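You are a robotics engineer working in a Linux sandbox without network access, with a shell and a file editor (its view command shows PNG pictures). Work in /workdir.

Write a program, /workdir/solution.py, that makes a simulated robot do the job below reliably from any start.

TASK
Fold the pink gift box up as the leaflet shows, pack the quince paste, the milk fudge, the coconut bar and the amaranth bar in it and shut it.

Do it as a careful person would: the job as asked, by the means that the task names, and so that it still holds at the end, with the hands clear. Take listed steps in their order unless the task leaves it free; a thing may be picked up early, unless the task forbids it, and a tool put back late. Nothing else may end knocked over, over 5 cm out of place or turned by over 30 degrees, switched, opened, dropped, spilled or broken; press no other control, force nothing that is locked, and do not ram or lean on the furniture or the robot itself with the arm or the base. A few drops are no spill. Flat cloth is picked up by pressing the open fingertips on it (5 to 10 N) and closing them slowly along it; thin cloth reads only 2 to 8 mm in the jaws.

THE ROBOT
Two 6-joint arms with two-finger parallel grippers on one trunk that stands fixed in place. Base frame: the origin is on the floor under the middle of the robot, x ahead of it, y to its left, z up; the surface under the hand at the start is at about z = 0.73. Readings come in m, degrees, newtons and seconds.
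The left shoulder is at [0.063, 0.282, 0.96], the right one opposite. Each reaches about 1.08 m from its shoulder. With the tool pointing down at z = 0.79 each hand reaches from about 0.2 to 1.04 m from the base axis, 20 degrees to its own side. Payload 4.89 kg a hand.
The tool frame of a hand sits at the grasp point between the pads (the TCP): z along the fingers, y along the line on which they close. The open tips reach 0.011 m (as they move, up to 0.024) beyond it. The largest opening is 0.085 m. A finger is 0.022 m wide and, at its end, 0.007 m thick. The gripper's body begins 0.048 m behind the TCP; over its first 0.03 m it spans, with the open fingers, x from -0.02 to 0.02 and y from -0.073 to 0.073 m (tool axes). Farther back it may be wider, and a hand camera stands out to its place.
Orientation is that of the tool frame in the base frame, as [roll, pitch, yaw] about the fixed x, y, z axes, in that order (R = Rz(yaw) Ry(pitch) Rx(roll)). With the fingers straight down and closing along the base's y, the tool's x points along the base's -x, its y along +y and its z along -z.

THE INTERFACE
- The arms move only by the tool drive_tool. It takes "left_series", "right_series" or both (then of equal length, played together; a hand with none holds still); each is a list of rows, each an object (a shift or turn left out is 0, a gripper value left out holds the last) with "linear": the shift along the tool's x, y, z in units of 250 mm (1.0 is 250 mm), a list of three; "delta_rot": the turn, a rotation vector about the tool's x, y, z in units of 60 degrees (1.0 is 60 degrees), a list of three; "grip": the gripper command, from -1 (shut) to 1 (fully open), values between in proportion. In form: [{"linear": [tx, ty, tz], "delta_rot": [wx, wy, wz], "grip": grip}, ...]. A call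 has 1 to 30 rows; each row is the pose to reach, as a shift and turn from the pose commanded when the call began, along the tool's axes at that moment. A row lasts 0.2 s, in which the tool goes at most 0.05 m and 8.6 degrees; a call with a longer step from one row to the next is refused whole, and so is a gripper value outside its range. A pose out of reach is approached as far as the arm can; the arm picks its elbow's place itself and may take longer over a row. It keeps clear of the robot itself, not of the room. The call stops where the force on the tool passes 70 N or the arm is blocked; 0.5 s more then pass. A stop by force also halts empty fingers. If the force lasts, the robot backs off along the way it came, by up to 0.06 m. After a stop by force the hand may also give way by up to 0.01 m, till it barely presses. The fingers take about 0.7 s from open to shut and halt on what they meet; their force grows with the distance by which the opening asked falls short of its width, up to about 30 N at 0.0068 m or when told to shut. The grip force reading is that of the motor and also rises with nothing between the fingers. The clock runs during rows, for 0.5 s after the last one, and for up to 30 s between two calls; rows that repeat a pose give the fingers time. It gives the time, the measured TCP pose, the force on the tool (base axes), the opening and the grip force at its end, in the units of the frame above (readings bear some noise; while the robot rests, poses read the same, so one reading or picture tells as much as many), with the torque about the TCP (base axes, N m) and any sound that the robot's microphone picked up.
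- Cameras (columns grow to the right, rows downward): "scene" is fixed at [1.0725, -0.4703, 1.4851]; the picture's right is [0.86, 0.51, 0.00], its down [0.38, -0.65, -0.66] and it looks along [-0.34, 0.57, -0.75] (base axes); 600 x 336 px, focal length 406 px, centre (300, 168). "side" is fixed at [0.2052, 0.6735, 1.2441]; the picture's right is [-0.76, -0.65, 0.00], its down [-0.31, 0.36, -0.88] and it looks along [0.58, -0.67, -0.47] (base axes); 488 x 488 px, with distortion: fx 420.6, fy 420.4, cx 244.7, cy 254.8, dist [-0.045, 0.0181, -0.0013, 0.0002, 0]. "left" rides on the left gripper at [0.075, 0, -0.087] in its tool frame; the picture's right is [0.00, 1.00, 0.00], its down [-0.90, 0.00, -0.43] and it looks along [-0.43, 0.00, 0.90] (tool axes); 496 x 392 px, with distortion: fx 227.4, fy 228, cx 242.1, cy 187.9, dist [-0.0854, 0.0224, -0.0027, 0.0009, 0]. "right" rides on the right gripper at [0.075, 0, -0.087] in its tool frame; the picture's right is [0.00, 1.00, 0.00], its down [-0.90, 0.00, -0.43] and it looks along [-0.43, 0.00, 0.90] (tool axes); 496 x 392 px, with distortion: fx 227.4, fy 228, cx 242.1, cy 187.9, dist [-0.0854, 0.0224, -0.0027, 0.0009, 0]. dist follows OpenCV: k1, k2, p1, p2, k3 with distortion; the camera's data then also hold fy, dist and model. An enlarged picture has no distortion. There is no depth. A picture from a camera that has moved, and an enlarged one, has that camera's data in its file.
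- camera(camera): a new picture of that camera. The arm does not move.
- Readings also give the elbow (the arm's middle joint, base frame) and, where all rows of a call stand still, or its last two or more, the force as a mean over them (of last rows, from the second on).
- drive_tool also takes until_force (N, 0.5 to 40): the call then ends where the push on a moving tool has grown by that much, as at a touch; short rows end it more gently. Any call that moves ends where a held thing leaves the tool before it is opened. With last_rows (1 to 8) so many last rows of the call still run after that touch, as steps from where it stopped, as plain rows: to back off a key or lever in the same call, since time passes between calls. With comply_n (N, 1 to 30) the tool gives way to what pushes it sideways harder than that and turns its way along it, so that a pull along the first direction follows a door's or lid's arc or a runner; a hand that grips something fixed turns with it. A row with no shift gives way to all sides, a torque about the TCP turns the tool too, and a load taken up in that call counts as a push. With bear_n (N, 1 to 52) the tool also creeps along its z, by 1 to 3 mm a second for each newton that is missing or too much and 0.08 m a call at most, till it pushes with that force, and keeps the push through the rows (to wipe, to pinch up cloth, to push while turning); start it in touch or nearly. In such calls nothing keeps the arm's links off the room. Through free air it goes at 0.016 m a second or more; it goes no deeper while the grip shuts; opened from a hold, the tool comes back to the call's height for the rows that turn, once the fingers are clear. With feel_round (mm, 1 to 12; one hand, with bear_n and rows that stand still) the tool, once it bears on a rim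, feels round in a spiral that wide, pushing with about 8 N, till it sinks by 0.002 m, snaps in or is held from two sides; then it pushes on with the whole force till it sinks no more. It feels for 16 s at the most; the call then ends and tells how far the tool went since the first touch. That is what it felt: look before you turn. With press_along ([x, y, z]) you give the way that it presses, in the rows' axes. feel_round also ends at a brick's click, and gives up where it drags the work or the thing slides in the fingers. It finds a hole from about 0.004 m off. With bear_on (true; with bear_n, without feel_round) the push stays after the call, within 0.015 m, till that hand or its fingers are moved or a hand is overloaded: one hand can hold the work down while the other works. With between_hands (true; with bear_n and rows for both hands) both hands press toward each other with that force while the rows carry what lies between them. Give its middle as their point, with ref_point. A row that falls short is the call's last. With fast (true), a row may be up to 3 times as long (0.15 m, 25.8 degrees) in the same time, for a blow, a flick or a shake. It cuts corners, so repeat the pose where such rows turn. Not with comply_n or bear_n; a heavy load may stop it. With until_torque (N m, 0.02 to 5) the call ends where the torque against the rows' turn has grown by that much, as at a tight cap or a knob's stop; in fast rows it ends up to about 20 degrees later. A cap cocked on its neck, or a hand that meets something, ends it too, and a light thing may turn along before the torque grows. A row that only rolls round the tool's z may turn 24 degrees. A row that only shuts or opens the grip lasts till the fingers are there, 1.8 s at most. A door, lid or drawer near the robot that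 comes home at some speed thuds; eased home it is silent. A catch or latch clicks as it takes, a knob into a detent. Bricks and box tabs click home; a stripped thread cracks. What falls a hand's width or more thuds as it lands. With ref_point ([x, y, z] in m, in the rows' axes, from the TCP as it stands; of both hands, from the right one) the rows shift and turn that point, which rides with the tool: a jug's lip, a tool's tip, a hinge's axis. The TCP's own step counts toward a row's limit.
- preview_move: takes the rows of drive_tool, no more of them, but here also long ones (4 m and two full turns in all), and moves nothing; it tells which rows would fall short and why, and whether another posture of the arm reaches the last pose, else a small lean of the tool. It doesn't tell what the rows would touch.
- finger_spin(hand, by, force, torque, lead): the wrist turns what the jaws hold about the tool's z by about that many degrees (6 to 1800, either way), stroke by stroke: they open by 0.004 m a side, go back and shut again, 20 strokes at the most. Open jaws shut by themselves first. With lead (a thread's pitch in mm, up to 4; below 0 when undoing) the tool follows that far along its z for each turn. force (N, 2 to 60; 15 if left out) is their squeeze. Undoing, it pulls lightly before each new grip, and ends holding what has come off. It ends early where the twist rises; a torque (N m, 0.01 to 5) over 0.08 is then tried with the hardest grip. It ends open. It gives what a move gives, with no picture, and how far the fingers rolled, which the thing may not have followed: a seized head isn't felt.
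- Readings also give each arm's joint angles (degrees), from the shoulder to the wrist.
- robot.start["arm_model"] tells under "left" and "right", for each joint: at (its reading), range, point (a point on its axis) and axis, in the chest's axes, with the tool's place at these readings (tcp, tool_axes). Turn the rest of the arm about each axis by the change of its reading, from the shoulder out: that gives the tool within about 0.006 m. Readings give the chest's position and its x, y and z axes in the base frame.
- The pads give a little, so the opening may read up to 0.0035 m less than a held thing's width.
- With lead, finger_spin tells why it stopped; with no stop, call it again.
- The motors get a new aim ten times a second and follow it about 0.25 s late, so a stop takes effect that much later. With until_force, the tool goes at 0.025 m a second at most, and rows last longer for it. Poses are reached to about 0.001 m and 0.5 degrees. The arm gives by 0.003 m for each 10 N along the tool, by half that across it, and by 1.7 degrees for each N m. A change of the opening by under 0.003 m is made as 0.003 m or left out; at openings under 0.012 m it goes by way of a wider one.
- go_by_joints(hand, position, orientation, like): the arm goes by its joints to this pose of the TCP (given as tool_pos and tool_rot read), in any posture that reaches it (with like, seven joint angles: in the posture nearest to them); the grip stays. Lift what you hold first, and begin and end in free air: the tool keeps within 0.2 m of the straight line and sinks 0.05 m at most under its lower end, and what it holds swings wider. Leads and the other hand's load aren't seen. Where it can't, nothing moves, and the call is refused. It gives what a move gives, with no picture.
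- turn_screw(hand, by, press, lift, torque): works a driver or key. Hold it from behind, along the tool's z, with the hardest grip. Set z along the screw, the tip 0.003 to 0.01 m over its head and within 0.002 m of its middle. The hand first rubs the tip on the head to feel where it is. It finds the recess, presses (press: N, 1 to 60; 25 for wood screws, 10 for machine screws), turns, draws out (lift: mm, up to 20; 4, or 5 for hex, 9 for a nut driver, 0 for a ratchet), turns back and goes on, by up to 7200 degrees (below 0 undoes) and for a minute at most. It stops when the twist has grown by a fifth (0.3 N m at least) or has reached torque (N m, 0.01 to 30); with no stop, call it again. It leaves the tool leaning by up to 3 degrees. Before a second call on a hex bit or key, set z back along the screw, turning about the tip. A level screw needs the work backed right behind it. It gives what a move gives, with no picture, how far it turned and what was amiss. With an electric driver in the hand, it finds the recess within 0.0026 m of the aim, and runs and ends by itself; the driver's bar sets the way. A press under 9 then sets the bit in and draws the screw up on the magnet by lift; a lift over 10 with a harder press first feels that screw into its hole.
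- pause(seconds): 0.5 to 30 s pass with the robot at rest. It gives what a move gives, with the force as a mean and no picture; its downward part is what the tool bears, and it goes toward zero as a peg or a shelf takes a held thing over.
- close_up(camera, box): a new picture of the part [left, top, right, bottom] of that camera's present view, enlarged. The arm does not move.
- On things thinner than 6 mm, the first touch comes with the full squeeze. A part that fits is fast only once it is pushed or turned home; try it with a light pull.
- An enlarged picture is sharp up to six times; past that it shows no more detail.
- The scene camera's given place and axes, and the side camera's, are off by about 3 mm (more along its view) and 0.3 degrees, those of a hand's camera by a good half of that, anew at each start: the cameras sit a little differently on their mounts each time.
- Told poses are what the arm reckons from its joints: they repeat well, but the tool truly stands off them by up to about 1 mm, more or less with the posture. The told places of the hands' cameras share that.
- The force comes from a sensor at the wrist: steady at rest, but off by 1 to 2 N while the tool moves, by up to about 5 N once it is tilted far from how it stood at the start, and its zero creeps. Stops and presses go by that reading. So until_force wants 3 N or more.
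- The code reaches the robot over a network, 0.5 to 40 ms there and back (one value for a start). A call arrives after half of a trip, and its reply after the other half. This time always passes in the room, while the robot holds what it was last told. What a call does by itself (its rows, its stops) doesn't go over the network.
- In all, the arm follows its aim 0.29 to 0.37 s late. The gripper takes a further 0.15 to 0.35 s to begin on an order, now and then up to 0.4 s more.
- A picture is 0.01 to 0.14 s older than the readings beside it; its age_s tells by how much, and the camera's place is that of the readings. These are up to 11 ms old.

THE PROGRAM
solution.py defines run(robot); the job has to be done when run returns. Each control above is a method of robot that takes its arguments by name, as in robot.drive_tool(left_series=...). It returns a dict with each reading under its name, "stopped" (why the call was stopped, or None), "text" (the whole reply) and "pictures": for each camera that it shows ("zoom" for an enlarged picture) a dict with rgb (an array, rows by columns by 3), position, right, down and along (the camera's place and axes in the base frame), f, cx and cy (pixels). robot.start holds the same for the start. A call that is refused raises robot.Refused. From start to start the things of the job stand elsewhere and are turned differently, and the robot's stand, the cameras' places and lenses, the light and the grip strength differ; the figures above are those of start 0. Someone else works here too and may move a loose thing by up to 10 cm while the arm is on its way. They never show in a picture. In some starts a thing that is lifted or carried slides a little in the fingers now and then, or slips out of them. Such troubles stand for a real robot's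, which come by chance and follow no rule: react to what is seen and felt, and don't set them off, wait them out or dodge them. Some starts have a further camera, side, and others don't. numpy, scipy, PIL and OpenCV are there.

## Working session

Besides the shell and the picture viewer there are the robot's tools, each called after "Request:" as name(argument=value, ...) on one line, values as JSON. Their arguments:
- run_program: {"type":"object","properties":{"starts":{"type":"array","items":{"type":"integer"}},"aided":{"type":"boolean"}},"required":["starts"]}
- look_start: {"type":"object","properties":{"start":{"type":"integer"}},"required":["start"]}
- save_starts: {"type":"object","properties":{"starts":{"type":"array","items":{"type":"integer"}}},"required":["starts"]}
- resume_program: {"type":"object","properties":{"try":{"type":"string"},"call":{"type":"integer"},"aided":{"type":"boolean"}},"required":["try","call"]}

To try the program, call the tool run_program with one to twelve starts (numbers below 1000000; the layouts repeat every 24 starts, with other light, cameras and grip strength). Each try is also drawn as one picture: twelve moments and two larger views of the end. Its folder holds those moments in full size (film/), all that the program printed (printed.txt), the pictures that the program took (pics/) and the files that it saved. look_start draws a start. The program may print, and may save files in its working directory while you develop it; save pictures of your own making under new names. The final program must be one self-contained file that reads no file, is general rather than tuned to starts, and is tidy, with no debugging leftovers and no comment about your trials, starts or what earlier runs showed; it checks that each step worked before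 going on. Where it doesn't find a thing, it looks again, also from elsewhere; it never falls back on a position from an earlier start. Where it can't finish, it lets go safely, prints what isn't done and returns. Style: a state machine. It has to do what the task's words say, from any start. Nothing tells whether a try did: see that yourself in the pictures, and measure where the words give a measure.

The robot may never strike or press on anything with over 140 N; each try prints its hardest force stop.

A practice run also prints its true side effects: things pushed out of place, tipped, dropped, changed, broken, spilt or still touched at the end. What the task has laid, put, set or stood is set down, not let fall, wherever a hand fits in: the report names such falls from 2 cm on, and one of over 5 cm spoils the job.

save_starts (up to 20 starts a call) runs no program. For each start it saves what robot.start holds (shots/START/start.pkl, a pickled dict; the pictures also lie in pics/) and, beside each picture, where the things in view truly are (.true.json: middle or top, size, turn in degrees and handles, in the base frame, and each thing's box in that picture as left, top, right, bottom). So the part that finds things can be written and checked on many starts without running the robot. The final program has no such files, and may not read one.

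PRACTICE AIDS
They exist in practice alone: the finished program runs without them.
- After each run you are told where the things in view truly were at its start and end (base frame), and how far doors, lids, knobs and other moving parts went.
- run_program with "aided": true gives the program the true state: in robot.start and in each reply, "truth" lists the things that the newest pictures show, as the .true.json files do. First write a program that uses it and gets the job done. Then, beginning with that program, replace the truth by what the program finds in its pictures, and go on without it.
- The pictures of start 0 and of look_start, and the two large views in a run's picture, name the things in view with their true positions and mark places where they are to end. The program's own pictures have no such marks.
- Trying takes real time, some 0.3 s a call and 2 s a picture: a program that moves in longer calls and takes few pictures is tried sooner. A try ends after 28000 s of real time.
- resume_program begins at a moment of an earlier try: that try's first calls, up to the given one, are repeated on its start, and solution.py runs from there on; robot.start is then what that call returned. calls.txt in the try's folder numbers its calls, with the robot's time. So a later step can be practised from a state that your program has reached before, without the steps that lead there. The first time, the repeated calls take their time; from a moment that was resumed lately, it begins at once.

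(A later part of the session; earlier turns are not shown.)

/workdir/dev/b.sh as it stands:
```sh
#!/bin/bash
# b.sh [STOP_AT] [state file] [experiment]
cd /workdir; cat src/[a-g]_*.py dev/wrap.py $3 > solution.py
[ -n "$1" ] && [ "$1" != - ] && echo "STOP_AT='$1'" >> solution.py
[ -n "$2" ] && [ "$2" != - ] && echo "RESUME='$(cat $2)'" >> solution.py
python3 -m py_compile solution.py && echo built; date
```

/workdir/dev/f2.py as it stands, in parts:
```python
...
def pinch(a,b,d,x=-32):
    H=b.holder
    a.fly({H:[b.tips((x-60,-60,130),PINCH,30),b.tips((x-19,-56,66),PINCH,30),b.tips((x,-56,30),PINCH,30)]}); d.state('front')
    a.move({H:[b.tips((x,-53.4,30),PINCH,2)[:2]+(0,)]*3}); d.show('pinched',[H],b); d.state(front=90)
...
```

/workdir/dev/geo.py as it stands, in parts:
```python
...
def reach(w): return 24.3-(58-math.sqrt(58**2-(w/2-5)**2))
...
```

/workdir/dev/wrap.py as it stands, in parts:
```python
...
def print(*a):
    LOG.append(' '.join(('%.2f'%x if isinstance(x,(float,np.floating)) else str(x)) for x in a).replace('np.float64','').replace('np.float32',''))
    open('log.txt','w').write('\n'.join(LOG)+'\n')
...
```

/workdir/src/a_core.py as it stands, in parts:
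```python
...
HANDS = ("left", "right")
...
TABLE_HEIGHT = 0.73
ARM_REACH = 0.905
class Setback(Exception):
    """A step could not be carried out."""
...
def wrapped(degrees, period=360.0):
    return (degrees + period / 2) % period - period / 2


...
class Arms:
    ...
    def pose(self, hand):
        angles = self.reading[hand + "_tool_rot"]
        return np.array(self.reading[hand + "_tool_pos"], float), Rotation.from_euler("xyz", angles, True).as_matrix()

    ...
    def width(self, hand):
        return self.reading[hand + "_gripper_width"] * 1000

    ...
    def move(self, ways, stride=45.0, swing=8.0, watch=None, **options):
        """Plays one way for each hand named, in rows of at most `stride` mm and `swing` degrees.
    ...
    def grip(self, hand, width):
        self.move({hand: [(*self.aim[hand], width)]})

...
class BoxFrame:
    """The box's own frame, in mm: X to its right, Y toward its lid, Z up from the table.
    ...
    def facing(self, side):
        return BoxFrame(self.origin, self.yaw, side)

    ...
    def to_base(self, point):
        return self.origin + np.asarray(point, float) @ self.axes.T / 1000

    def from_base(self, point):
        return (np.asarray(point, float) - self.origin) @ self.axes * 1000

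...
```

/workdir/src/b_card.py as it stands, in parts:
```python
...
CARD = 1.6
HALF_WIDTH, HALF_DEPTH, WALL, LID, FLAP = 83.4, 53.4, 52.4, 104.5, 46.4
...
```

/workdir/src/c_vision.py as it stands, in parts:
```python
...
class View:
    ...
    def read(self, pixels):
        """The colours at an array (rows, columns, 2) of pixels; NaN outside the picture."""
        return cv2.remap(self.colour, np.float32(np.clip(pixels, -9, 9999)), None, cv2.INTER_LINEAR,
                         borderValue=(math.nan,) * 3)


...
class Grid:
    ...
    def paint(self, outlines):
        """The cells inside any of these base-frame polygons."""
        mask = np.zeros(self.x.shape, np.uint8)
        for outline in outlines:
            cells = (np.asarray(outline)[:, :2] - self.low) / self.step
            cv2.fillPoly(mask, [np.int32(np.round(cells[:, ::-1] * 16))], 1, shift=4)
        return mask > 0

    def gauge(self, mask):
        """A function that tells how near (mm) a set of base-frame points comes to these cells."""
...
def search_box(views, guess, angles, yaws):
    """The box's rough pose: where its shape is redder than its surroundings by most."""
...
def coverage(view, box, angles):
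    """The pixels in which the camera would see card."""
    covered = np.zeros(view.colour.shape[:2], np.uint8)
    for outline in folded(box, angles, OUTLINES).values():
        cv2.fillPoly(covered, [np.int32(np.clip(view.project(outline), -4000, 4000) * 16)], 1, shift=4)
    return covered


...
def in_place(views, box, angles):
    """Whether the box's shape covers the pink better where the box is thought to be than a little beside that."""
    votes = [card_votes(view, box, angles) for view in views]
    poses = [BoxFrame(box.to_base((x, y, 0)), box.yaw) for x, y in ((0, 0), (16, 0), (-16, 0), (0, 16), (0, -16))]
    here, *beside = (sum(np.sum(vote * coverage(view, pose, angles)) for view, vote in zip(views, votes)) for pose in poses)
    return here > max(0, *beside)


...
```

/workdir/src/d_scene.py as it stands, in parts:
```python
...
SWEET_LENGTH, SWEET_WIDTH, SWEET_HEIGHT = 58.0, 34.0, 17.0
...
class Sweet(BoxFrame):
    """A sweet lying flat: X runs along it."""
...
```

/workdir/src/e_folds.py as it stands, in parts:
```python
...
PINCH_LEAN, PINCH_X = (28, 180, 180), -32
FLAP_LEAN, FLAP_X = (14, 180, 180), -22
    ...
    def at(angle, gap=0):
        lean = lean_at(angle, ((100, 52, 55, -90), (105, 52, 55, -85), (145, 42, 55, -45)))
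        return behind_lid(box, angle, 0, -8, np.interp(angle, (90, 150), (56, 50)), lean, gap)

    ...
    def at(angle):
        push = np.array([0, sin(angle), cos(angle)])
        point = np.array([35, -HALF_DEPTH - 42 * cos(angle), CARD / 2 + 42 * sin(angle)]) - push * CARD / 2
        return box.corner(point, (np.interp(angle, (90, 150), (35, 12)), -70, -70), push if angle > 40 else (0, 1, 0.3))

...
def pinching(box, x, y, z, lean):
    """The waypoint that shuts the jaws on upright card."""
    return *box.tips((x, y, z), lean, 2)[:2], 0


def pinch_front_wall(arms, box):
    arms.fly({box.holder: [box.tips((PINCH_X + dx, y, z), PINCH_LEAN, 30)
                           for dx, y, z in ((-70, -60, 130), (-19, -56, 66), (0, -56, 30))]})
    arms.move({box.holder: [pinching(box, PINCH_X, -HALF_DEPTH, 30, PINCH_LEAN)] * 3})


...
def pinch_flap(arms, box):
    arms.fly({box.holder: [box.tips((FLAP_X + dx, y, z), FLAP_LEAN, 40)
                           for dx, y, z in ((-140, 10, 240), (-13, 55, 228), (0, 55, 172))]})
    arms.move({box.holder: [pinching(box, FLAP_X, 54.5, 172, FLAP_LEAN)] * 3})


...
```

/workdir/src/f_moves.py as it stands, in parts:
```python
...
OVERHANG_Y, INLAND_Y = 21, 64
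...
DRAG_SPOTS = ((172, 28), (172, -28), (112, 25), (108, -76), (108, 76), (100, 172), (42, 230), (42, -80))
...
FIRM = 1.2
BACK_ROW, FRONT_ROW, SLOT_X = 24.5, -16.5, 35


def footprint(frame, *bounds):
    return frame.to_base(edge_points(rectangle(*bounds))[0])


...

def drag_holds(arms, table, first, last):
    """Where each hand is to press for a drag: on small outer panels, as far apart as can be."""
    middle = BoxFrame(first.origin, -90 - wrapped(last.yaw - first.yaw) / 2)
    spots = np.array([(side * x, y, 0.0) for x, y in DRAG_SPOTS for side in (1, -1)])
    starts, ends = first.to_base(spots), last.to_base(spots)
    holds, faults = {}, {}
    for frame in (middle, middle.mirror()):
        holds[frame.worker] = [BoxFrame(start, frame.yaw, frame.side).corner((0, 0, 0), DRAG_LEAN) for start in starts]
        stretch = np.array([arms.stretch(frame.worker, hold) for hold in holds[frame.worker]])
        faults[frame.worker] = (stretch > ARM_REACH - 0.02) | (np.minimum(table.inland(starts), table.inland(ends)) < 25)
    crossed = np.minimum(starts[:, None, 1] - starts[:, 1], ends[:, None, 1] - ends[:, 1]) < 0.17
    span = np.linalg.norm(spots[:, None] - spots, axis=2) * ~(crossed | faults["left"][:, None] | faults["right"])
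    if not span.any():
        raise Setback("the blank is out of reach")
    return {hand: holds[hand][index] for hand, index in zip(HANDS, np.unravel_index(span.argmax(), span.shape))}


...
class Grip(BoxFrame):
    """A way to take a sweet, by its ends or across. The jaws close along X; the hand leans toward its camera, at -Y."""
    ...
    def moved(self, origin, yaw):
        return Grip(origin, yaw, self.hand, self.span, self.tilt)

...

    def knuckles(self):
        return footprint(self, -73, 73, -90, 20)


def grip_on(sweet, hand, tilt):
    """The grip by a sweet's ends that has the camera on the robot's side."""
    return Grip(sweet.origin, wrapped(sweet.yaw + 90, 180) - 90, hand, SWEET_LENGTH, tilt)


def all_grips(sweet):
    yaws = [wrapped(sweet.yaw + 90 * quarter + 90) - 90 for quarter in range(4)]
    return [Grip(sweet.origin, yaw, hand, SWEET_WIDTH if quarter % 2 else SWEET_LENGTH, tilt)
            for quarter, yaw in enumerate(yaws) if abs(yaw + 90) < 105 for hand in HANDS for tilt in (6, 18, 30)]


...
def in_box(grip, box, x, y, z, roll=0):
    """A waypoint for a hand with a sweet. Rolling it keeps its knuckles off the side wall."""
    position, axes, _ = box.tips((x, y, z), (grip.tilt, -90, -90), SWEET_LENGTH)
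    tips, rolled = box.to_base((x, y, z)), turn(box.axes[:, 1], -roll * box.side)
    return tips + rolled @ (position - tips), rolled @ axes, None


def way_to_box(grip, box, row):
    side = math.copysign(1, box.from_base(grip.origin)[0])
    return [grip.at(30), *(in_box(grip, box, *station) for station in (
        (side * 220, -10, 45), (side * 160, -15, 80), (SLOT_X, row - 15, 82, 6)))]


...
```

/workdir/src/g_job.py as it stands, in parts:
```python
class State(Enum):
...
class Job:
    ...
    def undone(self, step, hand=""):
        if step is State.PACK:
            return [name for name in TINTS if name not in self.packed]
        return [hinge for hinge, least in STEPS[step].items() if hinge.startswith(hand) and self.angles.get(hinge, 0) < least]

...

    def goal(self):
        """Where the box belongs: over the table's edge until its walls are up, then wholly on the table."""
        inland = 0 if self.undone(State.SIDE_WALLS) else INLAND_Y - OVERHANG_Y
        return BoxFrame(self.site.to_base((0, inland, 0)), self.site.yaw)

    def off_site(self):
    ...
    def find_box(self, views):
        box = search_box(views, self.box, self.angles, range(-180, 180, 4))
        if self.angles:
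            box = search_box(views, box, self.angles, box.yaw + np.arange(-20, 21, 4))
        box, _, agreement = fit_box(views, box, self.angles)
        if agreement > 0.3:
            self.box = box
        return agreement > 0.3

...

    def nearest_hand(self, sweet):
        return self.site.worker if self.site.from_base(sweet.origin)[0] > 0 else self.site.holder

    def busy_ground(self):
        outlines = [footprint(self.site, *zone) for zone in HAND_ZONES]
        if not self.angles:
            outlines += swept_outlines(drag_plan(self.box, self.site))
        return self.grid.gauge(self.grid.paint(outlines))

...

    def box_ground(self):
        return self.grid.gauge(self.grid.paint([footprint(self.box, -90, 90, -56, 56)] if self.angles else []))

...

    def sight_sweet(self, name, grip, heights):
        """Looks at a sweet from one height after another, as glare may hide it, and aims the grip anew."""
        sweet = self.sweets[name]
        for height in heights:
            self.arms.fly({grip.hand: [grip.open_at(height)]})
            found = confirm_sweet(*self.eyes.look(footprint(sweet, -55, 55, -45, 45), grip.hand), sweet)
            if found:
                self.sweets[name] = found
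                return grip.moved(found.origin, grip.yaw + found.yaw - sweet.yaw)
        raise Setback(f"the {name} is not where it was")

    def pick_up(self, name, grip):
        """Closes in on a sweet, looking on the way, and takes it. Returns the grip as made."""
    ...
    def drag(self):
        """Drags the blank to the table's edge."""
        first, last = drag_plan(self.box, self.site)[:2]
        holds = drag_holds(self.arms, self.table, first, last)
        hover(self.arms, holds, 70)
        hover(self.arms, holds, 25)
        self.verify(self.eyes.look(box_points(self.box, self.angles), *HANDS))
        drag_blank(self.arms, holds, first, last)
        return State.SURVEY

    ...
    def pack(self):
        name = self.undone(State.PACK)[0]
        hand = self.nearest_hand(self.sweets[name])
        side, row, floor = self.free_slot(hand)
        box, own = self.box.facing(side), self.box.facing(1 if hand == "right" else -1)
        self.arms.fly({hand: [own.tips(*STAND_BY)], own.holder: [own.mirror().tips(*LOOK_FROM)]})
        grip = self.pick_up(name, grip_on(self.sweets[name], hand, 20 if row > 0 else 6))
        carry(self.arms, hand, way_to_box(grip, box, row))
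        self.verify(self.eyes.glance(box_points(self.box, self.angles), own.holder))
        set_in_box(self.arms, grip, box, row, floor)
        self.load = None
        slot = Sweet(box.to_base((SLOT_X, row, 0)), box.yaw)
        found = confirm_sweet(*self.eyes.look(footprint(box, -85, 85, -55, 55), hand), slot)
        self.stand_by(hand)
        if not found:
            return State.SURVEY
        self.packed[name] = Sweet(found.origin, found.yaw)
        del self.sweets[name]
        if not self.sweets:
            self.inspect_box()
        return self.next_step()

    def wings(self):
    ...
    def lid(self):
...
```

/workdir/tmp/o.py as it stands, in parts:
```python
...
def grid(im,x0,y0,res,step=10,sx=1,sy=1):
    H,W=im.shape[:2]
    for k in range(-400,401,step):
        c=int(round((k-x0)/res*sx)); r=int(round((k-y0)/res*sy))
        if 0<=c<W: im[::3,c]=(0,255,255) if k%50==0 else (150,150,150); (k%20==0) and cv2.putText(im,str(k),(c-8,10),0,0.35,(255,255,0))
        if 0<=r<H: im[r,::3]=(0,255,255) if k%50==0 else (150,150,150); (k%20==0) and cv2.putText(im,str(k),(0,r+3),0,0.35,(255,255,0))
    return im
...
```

```bash
cd /workdir; python3 - <<'E'
import re
def sub(f,a,b,n=1):
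    s=open(f).read(); assert s.count(a)>=1,(f,a); open(f,'w').write(s.replace(a,b) if n==0 else s.replace(a,b,n))
sub('src/c_vision.py','''    poses = [BoxFrame(box.to_base((x, y, 0)), box.yaw) for x, y in ((0, 0), (16, 0), (-16, 0), (0, 16), (0, -16))]
    here, *beside = (sum(np.sum(vote * coverage(view, pose, angles)) for view, vote in zip(views, votes)) for pose in poses)
    return here > max(0, *beside)
''','''    margins = []
    for shift in ((16, 0, 0), (-16, 0, 0), (0, 16, 0), (0, -16, 0)):
        beside = BoxFrame(box.to_base(shift), box.yaw)
        changes = [np.int8(coverage(view, box, angles)) - np.int8(coverage(view, beside, angles)) for view in views]
        margins.append(sum(np.sum(vote * change) for vote, change in zip(votes, changes))
                       / max(1, sum(map(np.count_nonzero, changes))))
    return np.mean(margins) > 0.25 and min(margins) > -0.25
''')
sub('src/f_moves.py','''    def knuckles(self):
        return footprint(self, -73, 73, -90, 20)


def grip_on(sweet, hand, tilt):
    """The grip by a sweet's ends that has the camera on the robot's side."""
    return Grip(sweet.origin, wrapped(sweet.yaw + 90, 180) - 90, hand, SWEET_LENGTH, tilt)


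def all_grips(sweet):
    yaws = [wrapped(sweet.yaw + 90 * quarter + 90) - 90 for quarter in range(4)]
    return [Grip(sweet.origin, yaw, hand, SWEET_WIDTH if quarter % 2 else SWEET_LENGTH, tilt)
            for quarter, yaw in enumerate(yaws) if abs(yaw + 90) < 105 for hand in HANDS for tilt in (6, 18, 30)]
''','''    def body(self):
        """The ground under the knuckles and the camera."""
        return np.vstack([footprint(self, -73, 73, -25 - self.tilt, 20), footprint(self, -22, 22, -100 - 2 * self.tilt, 0)])

    def sweep(self):
        """The ground under them while the camera turns toward the robot."""
        return np.vstack([self.moved(self.origin, yaw).body() for yaw in np.linspace(self.yaw, -90, 7)])


def grips_on(sweet, hands, tilts, spans=(SWEET_LENGTH, SWEET_WIDTH)):
    """The grips on a sweet that do not have the camera on the far side."""
    yaws = [(wrapped(sweet.yaw + 90 * (span < SWEET_LENGTH) + half + 90) - 90, span) for span in spans for half in (0, 180)]
    return [Grip(sweet.origin, yaw, hand, span, tilt)
            for yaw, span in yaws if abs(yaw + 90) < 105 for hand in hands for tilt in tilts]
''')
sub('src/f_moves.py','''    side = math.copysign(1, box.from_base(grip.origin)[0])
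    return [grip.at(30), *(in_box(grip, box, *station) for station in (
        (side * 220, -10, 45), (side * 160, -15, 80), (SLOT_X, row - 15, 82, 6)))]
''','''    """Low over the table and well outside the wing, then in over the side wall."""
    x, y, _ = box.from_base(grip.origin)
    side = math.copysign(1, x)
    stations = (side * max(abs(x), 225), y, 40), (side * 225, -10, 45), (side * 160, -15, 80), (SLOT_X, row - 15, 82, 6)
    return [grip.at(30), *(in_box(grip, box, *station) for station in stations)]
''')
sub('src/f_moves.py','''def drag_holds(arms, table, first, last):
    """Where each hand is to press for a drag: on small outer panels, as far apart as can be."""''','''def drag_holds(arms, table, first, last, flat):
    """Where each hand is to press for a drag: on small outer panels that lie flat, as far apart as can be."""''')
sub('src/f_moves.py','for x, y in DRAG_SPOTS for side in (1, -1)])','for x, y in DRAG_SPOTS for side in (1, -1) if flat or y < 0])')
sub('src/g_job.py','drag_holds(self.arms, self.table, first, last)','drag_holds(self.arms, self.table, first, last, flat=not self.angles)')
sub('src/g_job.py','''        box = search_box(views, self.box, self.angles, range(-180, 180, 4))
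        if self.angles:
''','''        yaws = self.site.yaw + np.arange(-60, 61, 4) if self.angles else range(-180, 180, 4)
        box = search_box(views, self.box, self.angles, yaws)
        if self.angles:
''')
s=open('src/g_job.py').read()
a=s.index('    def box_ground(self):'); b=s.index('    def sight_sweet(')
s=s[:a]+'''    def other_things(self):
        return self.grid.gauge(self.table.behind_edge & ~self.table.bare)

    def box_ground(self, box):
        """The ground under the standing box and its spread wings."""
        return self.grid.gauge(self.grid.paint([footprint(box, -90, 90, -56, 56), footprint(box, -122, 122, 48, 60)]))

    def standing_ground(self):
        return self.box_ground(self.box) if self.angles else self.grid.gauge(self.grid.paint([]))

    def reaches(self, grip):
        return self.arms.stretch(grip.hand, grip.at(100)) < ARM_REACH

    def packing_grip(self, name, tilt):
        """The best grip by a sweet's ends that leads on to the box; None if it cannot be taken so where it lies."""
        sweet, neighbours, things = self.sweets[name], self.neighbours(name), self.other_things()
        box = self.box_ground(self.packing_pose() if self.undone(State.SIDE_WALLS) else self.box)
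        grips = [grip for grip in grips_on(sweet, [self.nearest_hand(sweet)], [tilt], [SWEET_LENGTH])
                 if self.reaches(grip) and neighbours(grip.fingers()) > 3 and box(grip.sweep()) > 8
                 and abs(self.site.from_base(sweet.origin)[0]) > 160]
        return max(grips, key=lambda grip: min(things(grip.sweep()), 15) - abs(grip.yaw + 90) / 20, default=None)

    def misplaced(self):
        """The sweets that lie in the work's way or cannot be taken well."""
        busy, folding = self.busy_ground(), self.undone(State.SIDE_WALLS)
        return [name for name, sweet in self.sweets.items()
                if folding and busy(sweet.outline()) < 8 or not all(self.packing_grip(name, tilt) for tilt in PACKING_TILTS)]

    def parking_grip(self, name):
        sweet, neighbours, box, things = self.sweets[name], self.neighbours(name), self.standing_ground(), self.other_things()
        grips = list(filter(self.reaches, grips_on(sweet, HANDS, (6, 18, 30))))
        if not grips:
            raise Setback(f"the {name} is out of reach")
        return max(grips, key=lambda grip: 4 * min(neighbours(grip.fingers()), 8) + 8 * min(box(grip.body()), 6)
                   + min(things(grip.body()), 10) / 2 - grip.tilt / 6 + 20 * (grip.hand == self.nearest_hand(sweet)))

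    def parking_place(self, name, grip):
        """The grip's pose at the roomiest place that is out of the work's way and easy to reach."""
        busy, neighbours, box, things = self.busy_ground(), self.neighbours(name), self.standing_ground(), self.other_things()
        brink, side = self.grid.gauge(~self.table.bare), math.copysign(1, self.box_side(grip))
        spots = np.dstack([self.grid.x, self.grid.y, np.full_like(self.grid.x, TABLE_HEIGHT)])[::3, ::3][self.table.bare[::3, ::3]]
        spots = spots[self.site.facing(side).from_base(spots)[:, 0] > 0]
        choices = []
        for yaw in (yaw for yaw in (-175, -90, -5) if abs(yaw - grip.yaw) < 135):
            goal = grip.moved((0, 0, 0), yaw)
            sweet = Sweet((0, 0, 0), yaw + 90 * (grip.span < SWEET_LENGTH))
            again = max(grips_on(sweet, [grip.hand], PACKING_TILTS[:1], [SWEET_LENGTH]), key=lambda again: side * again.yaw)
            outline, fingers, body = (spots[:, None] + points[::2] for points in (
                sweet.outline(), np.vstack([goal.fingers(), again.fingers()]), np.vstack([goal.body(), again.body()])))
            stretch = np.max([self.arms.stretch(grip.hand, (spots + pose[0], pose[1])) for pose in (goal.at(100), again.at(100))], 0)
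            room = np.min([busy(outline) - 14, brink(outline) - 6, neighbours(fingers) - 8, neighbours(outline) - 26,
                           (ARM_REACH - 0.015 - stretch) * 1000], 0)
            passage = np.min([box((spots - grip.origin)[:, None] * share
                                  + grip.moved(grip.origin, grip.yaw + (yaw - grip.yaw) * share).body()[::2])
                              for share in np.linspace(0.125, 1, 8)], 0)
            score = (np.minimum(room, 12) * 4 + np.minimum(passage, 6) * 6 + np.minimum(things(body), 20) / 2
                     - np.linalg.norm(spots - grip.origin, axis=1) * 40 - abs(again.yaw + 90) / 30)
            choices.append((score.max(), room[score.argmax()], yaw, tuple(spots[score.argmax()])))
        _, room, yaw, spot = max(choices)
        if room < 0:
            raise Setback(f"there is no room to set the {name} aside")
        return grip.moved(spot, yaw)

'''+s[b:]
s=s.replace('''    def nearest_hand(self, sweet):
        return self.site.worker if self.site.from_base(sweet.origin)[0] > 0 else self.site.holder
''','''    def box_side(self, thing):
        """1 for a thing to the right of the box's site, -1 for one to its left."""
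        return 1 if self.site.facing(1).from_base(thing.origin)[0] > 0 else -1

    def nearest_hand(self, sweet):
        return self.site.facing(self.box_side(sweet)).worker
''').replace('math.copysign(1, self.box_side(grip))','self.box_side(grip)')
s=s.replace('''    def goal(self):
        """Where the box belongs: over the table's edge until its walls are up, then wholly on the table."""
        inland = 0 if self.undone(State.SIDE_WALLS) else INLAND_Y - OVERHANG_Y
        return BoxFrame(self.site.to_base((0, inland, 0)), self.site.yaw)
''','''    def packing_pose(self):
        return BoxFrame(self.site.to_base((0, INLAND_Y - OVERHANG_Y, 0)), self.site.yaw)

    def goal(self):
        """Where the box belongs: over the table's edge until its walls are up, then wholly on the table."""
        return self.site.facing(1) if self.undone(State.SIDE_WALLS) else self.packing_pose()
''')
s=s.replace('''        grip = self.pick_up(name, grip_on(self.sweets[name], hand, 20 if row > 0 else 6))''','''        grip = self.pick_up(name, self.packing_grip(name, PACKING_TILTS[row < 0]))''')
open('src/g_job.py','w').write(s)
sub('src/f_moves.py','BACK_ROW, FRONT_ROW, SLOT_X = 24.5, -16.5, 35\n','BACK_ROW, FRONT_ROW, SLOT_X = 24.5, -16.5, 35\n# For the back row the hand leans further, away from the standing lid.\nPACKING_TILTS = (20, 6)\n')
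sub('src/e_folds.py','''def pinch_front_wall(arms, box):''','''def pinch(arms, hand, waypoint, what):
    arms.move({hand: [waypoint] * 3})
    if arms.width(hand) < CARD / 2:
        raise Setback(f"the fingers missed the {what}")


def pinch_front_wall(arms, box):''')
sub('src/e_folds.py','''    arms.move({box.holder: [pinching(box, PINCH_X, -HALF_DEPTH, 30, PINCH_LEAN)] * 3})''','''    pinch(arms, box.holder, pinching(box, PINCH_X, -HALF_DEPTH, 30, PINCH_LEAN), "front wall")''')
sub('src/e_folds.py','''    arms.move({box.holder: [pinching(box, FLAP_X, 54.5, 172, FLAP_LEAN)] * 3})''','''    pinch(arms, box.holder, pinching(box, FLAP_X, 54.5, 172, FLAP_LEAN), "flap")''')
E
grep -n "knuckles\|grip_on\|all_grips" src/*.py dev/wrap.py; ls dev shots | head -120 | tr '\n' ' '
```

```text
src/f_moves.py:110:        """The ground under the knuckles and the camera."""
src/f_moves.py:152:    """A waypoint for a hand with a sweet. Rolling it keeps its knuckles off the side wall."""
dev: b.sh chk.py dbg.py e1.py e10.py e11.py e12.py e2.py e3.py e4.py e5.py e6.py e7.py e8.py e9.py ev.py ex.py ext.py f1.py f2.py f3.py geo.py last.sh lib0.py lib1.py mont.py r.py s1.py seq.py sw.py swt.py vis0.py vt.py wrap.py x1.py x2.py x50.py x51.py  shots: 0 1 10 11 12 13 14 15 16 17 18 19 2 20 21 22 23 3 4 5 6 7 8 9 
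```

```bash
cd /workdir; dev/b.sh; cat > dev/lg.sh <<'E'
#!/bin/bash
# lg.sh RUN : only the unusual lines of each log
for d in /workdir/runs/$1_start*; do echo "== ${d##*_}: $(grep -c PARK $d/log.txt) parks, $(grep -c '^#.* DRAG' $d/log.txt) drags, $(tail -1 $d/log.txt)"; 
python3 - $d/log.txt <<'P'
import sys,re
for l in open(sys.argv[1]):
    l=l.rstrip()
    if l.startswith('[') or re.search(r'heard: click, click$',l) or ('wrap_side_wall' in l and 'left the tool' in l): continue
    if l.startswith('   pinch'):
        if not 1.5<float(re.search(r'w=([-\d.]+)',l)[1])<2.5: print(l)
        continue
    if l.startswith('   pick'):
        m=re.search(r'F=([-\d.]+)',l); e=re.findall(r'\[ ?([-\d.]+) +([-\d.]+)\]$',l)
        if 'None' in l or not e or max(abs(float(x)) for x in e[0])>4 or not 2.5<float(m[1])<(14 if ' coc ' in l else 7.5): print(l[:150])
        continue
    if l.startswith('#'):
        m=re.search(r'e\((-?\d+),(-?\d+),(-?\d+)\)',l); odd=m and max(abs(int(x)) for x in m.groups())>3
        for a,b in re.findall(r'=(-?\d+)/(-?\d+)',l): odd=odd or abs(int(a)-int(b))>13
        m=re.search(r' (qui|mil|coc|ama) \[ ?([-\d.]+) +([-\d.]+)\] (-?\d+)',l)
        if m: odd=odd or abs(abs(float(m[2]))-35)>4 or min(abs(float(m[3])-24.5),abs(float(m[3])+16.5))>4 or abs(int(m[4]))>6
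        if odd or 'RECOVER' in l or 'GIVE' in l: print(l[:170])
        continue
    print(l[:190])
P
done
E
chmod +x dev/lg.sh; dev/lg.sh 048 | grep -v "joint 3\|fell short" | head -20
```

```text
built
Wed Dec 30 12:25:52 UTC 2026
== start0: 2 parks, 3 drags, [590s #356] end
== start1: 3 parks, 3 drags, [628s #380] end
   ! 50 pick_up/close_on_sweet row 1 (right hand): the held thing left the tool r:z0.755 w56.9 F11.4
   pick 328 ama l 58 6 w=55.6 F=8.0 ([0.824, 0.345, 0.739], -95.0) [ 0. -1.]
== start12: 5 parks, 3 drags, [637s #394] end
   pick 29 coc r 58 6 w=82.4 F=0.1 ([0.726, -0.29, 0.739], -170.0) None
PARK: the coconut bar is not where it was
#29 RECOVER 35s 720,50,-53.4 e(1,0,0)
   ! 71 pick_up/close_on_sweet row 1 (right hand): the held thing left the tool r:z0.755 w55.9 F3.7
== start17: 2 parks, 3 drags, [575s #357] end
== start2: 3 parks, 3 drags, [694s #420] end
#272 PACK 458s 634,81,-90.3 e(-162,-1,-28)
PACK: the box has been moved
#287 RECOVER 469s 634,81,-90.3 e(-162,-1,-28)
#294 SURVEY 484s 653,232,64.2 e(2,22,178)
#301 RECOVER 486s 653,232,64.2 e(2,22,178)
#303 SURVEY 500s 651,232,62.6 e(2,20,179)
#310 RECOVER 503s 651,232,62.6 e(2,20,179)
#312 SURVEY 516s 651,232,62.7 e(2,20,179)
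#319 RECOVER 518s 651,232,62.7 e(2,20,179)
```

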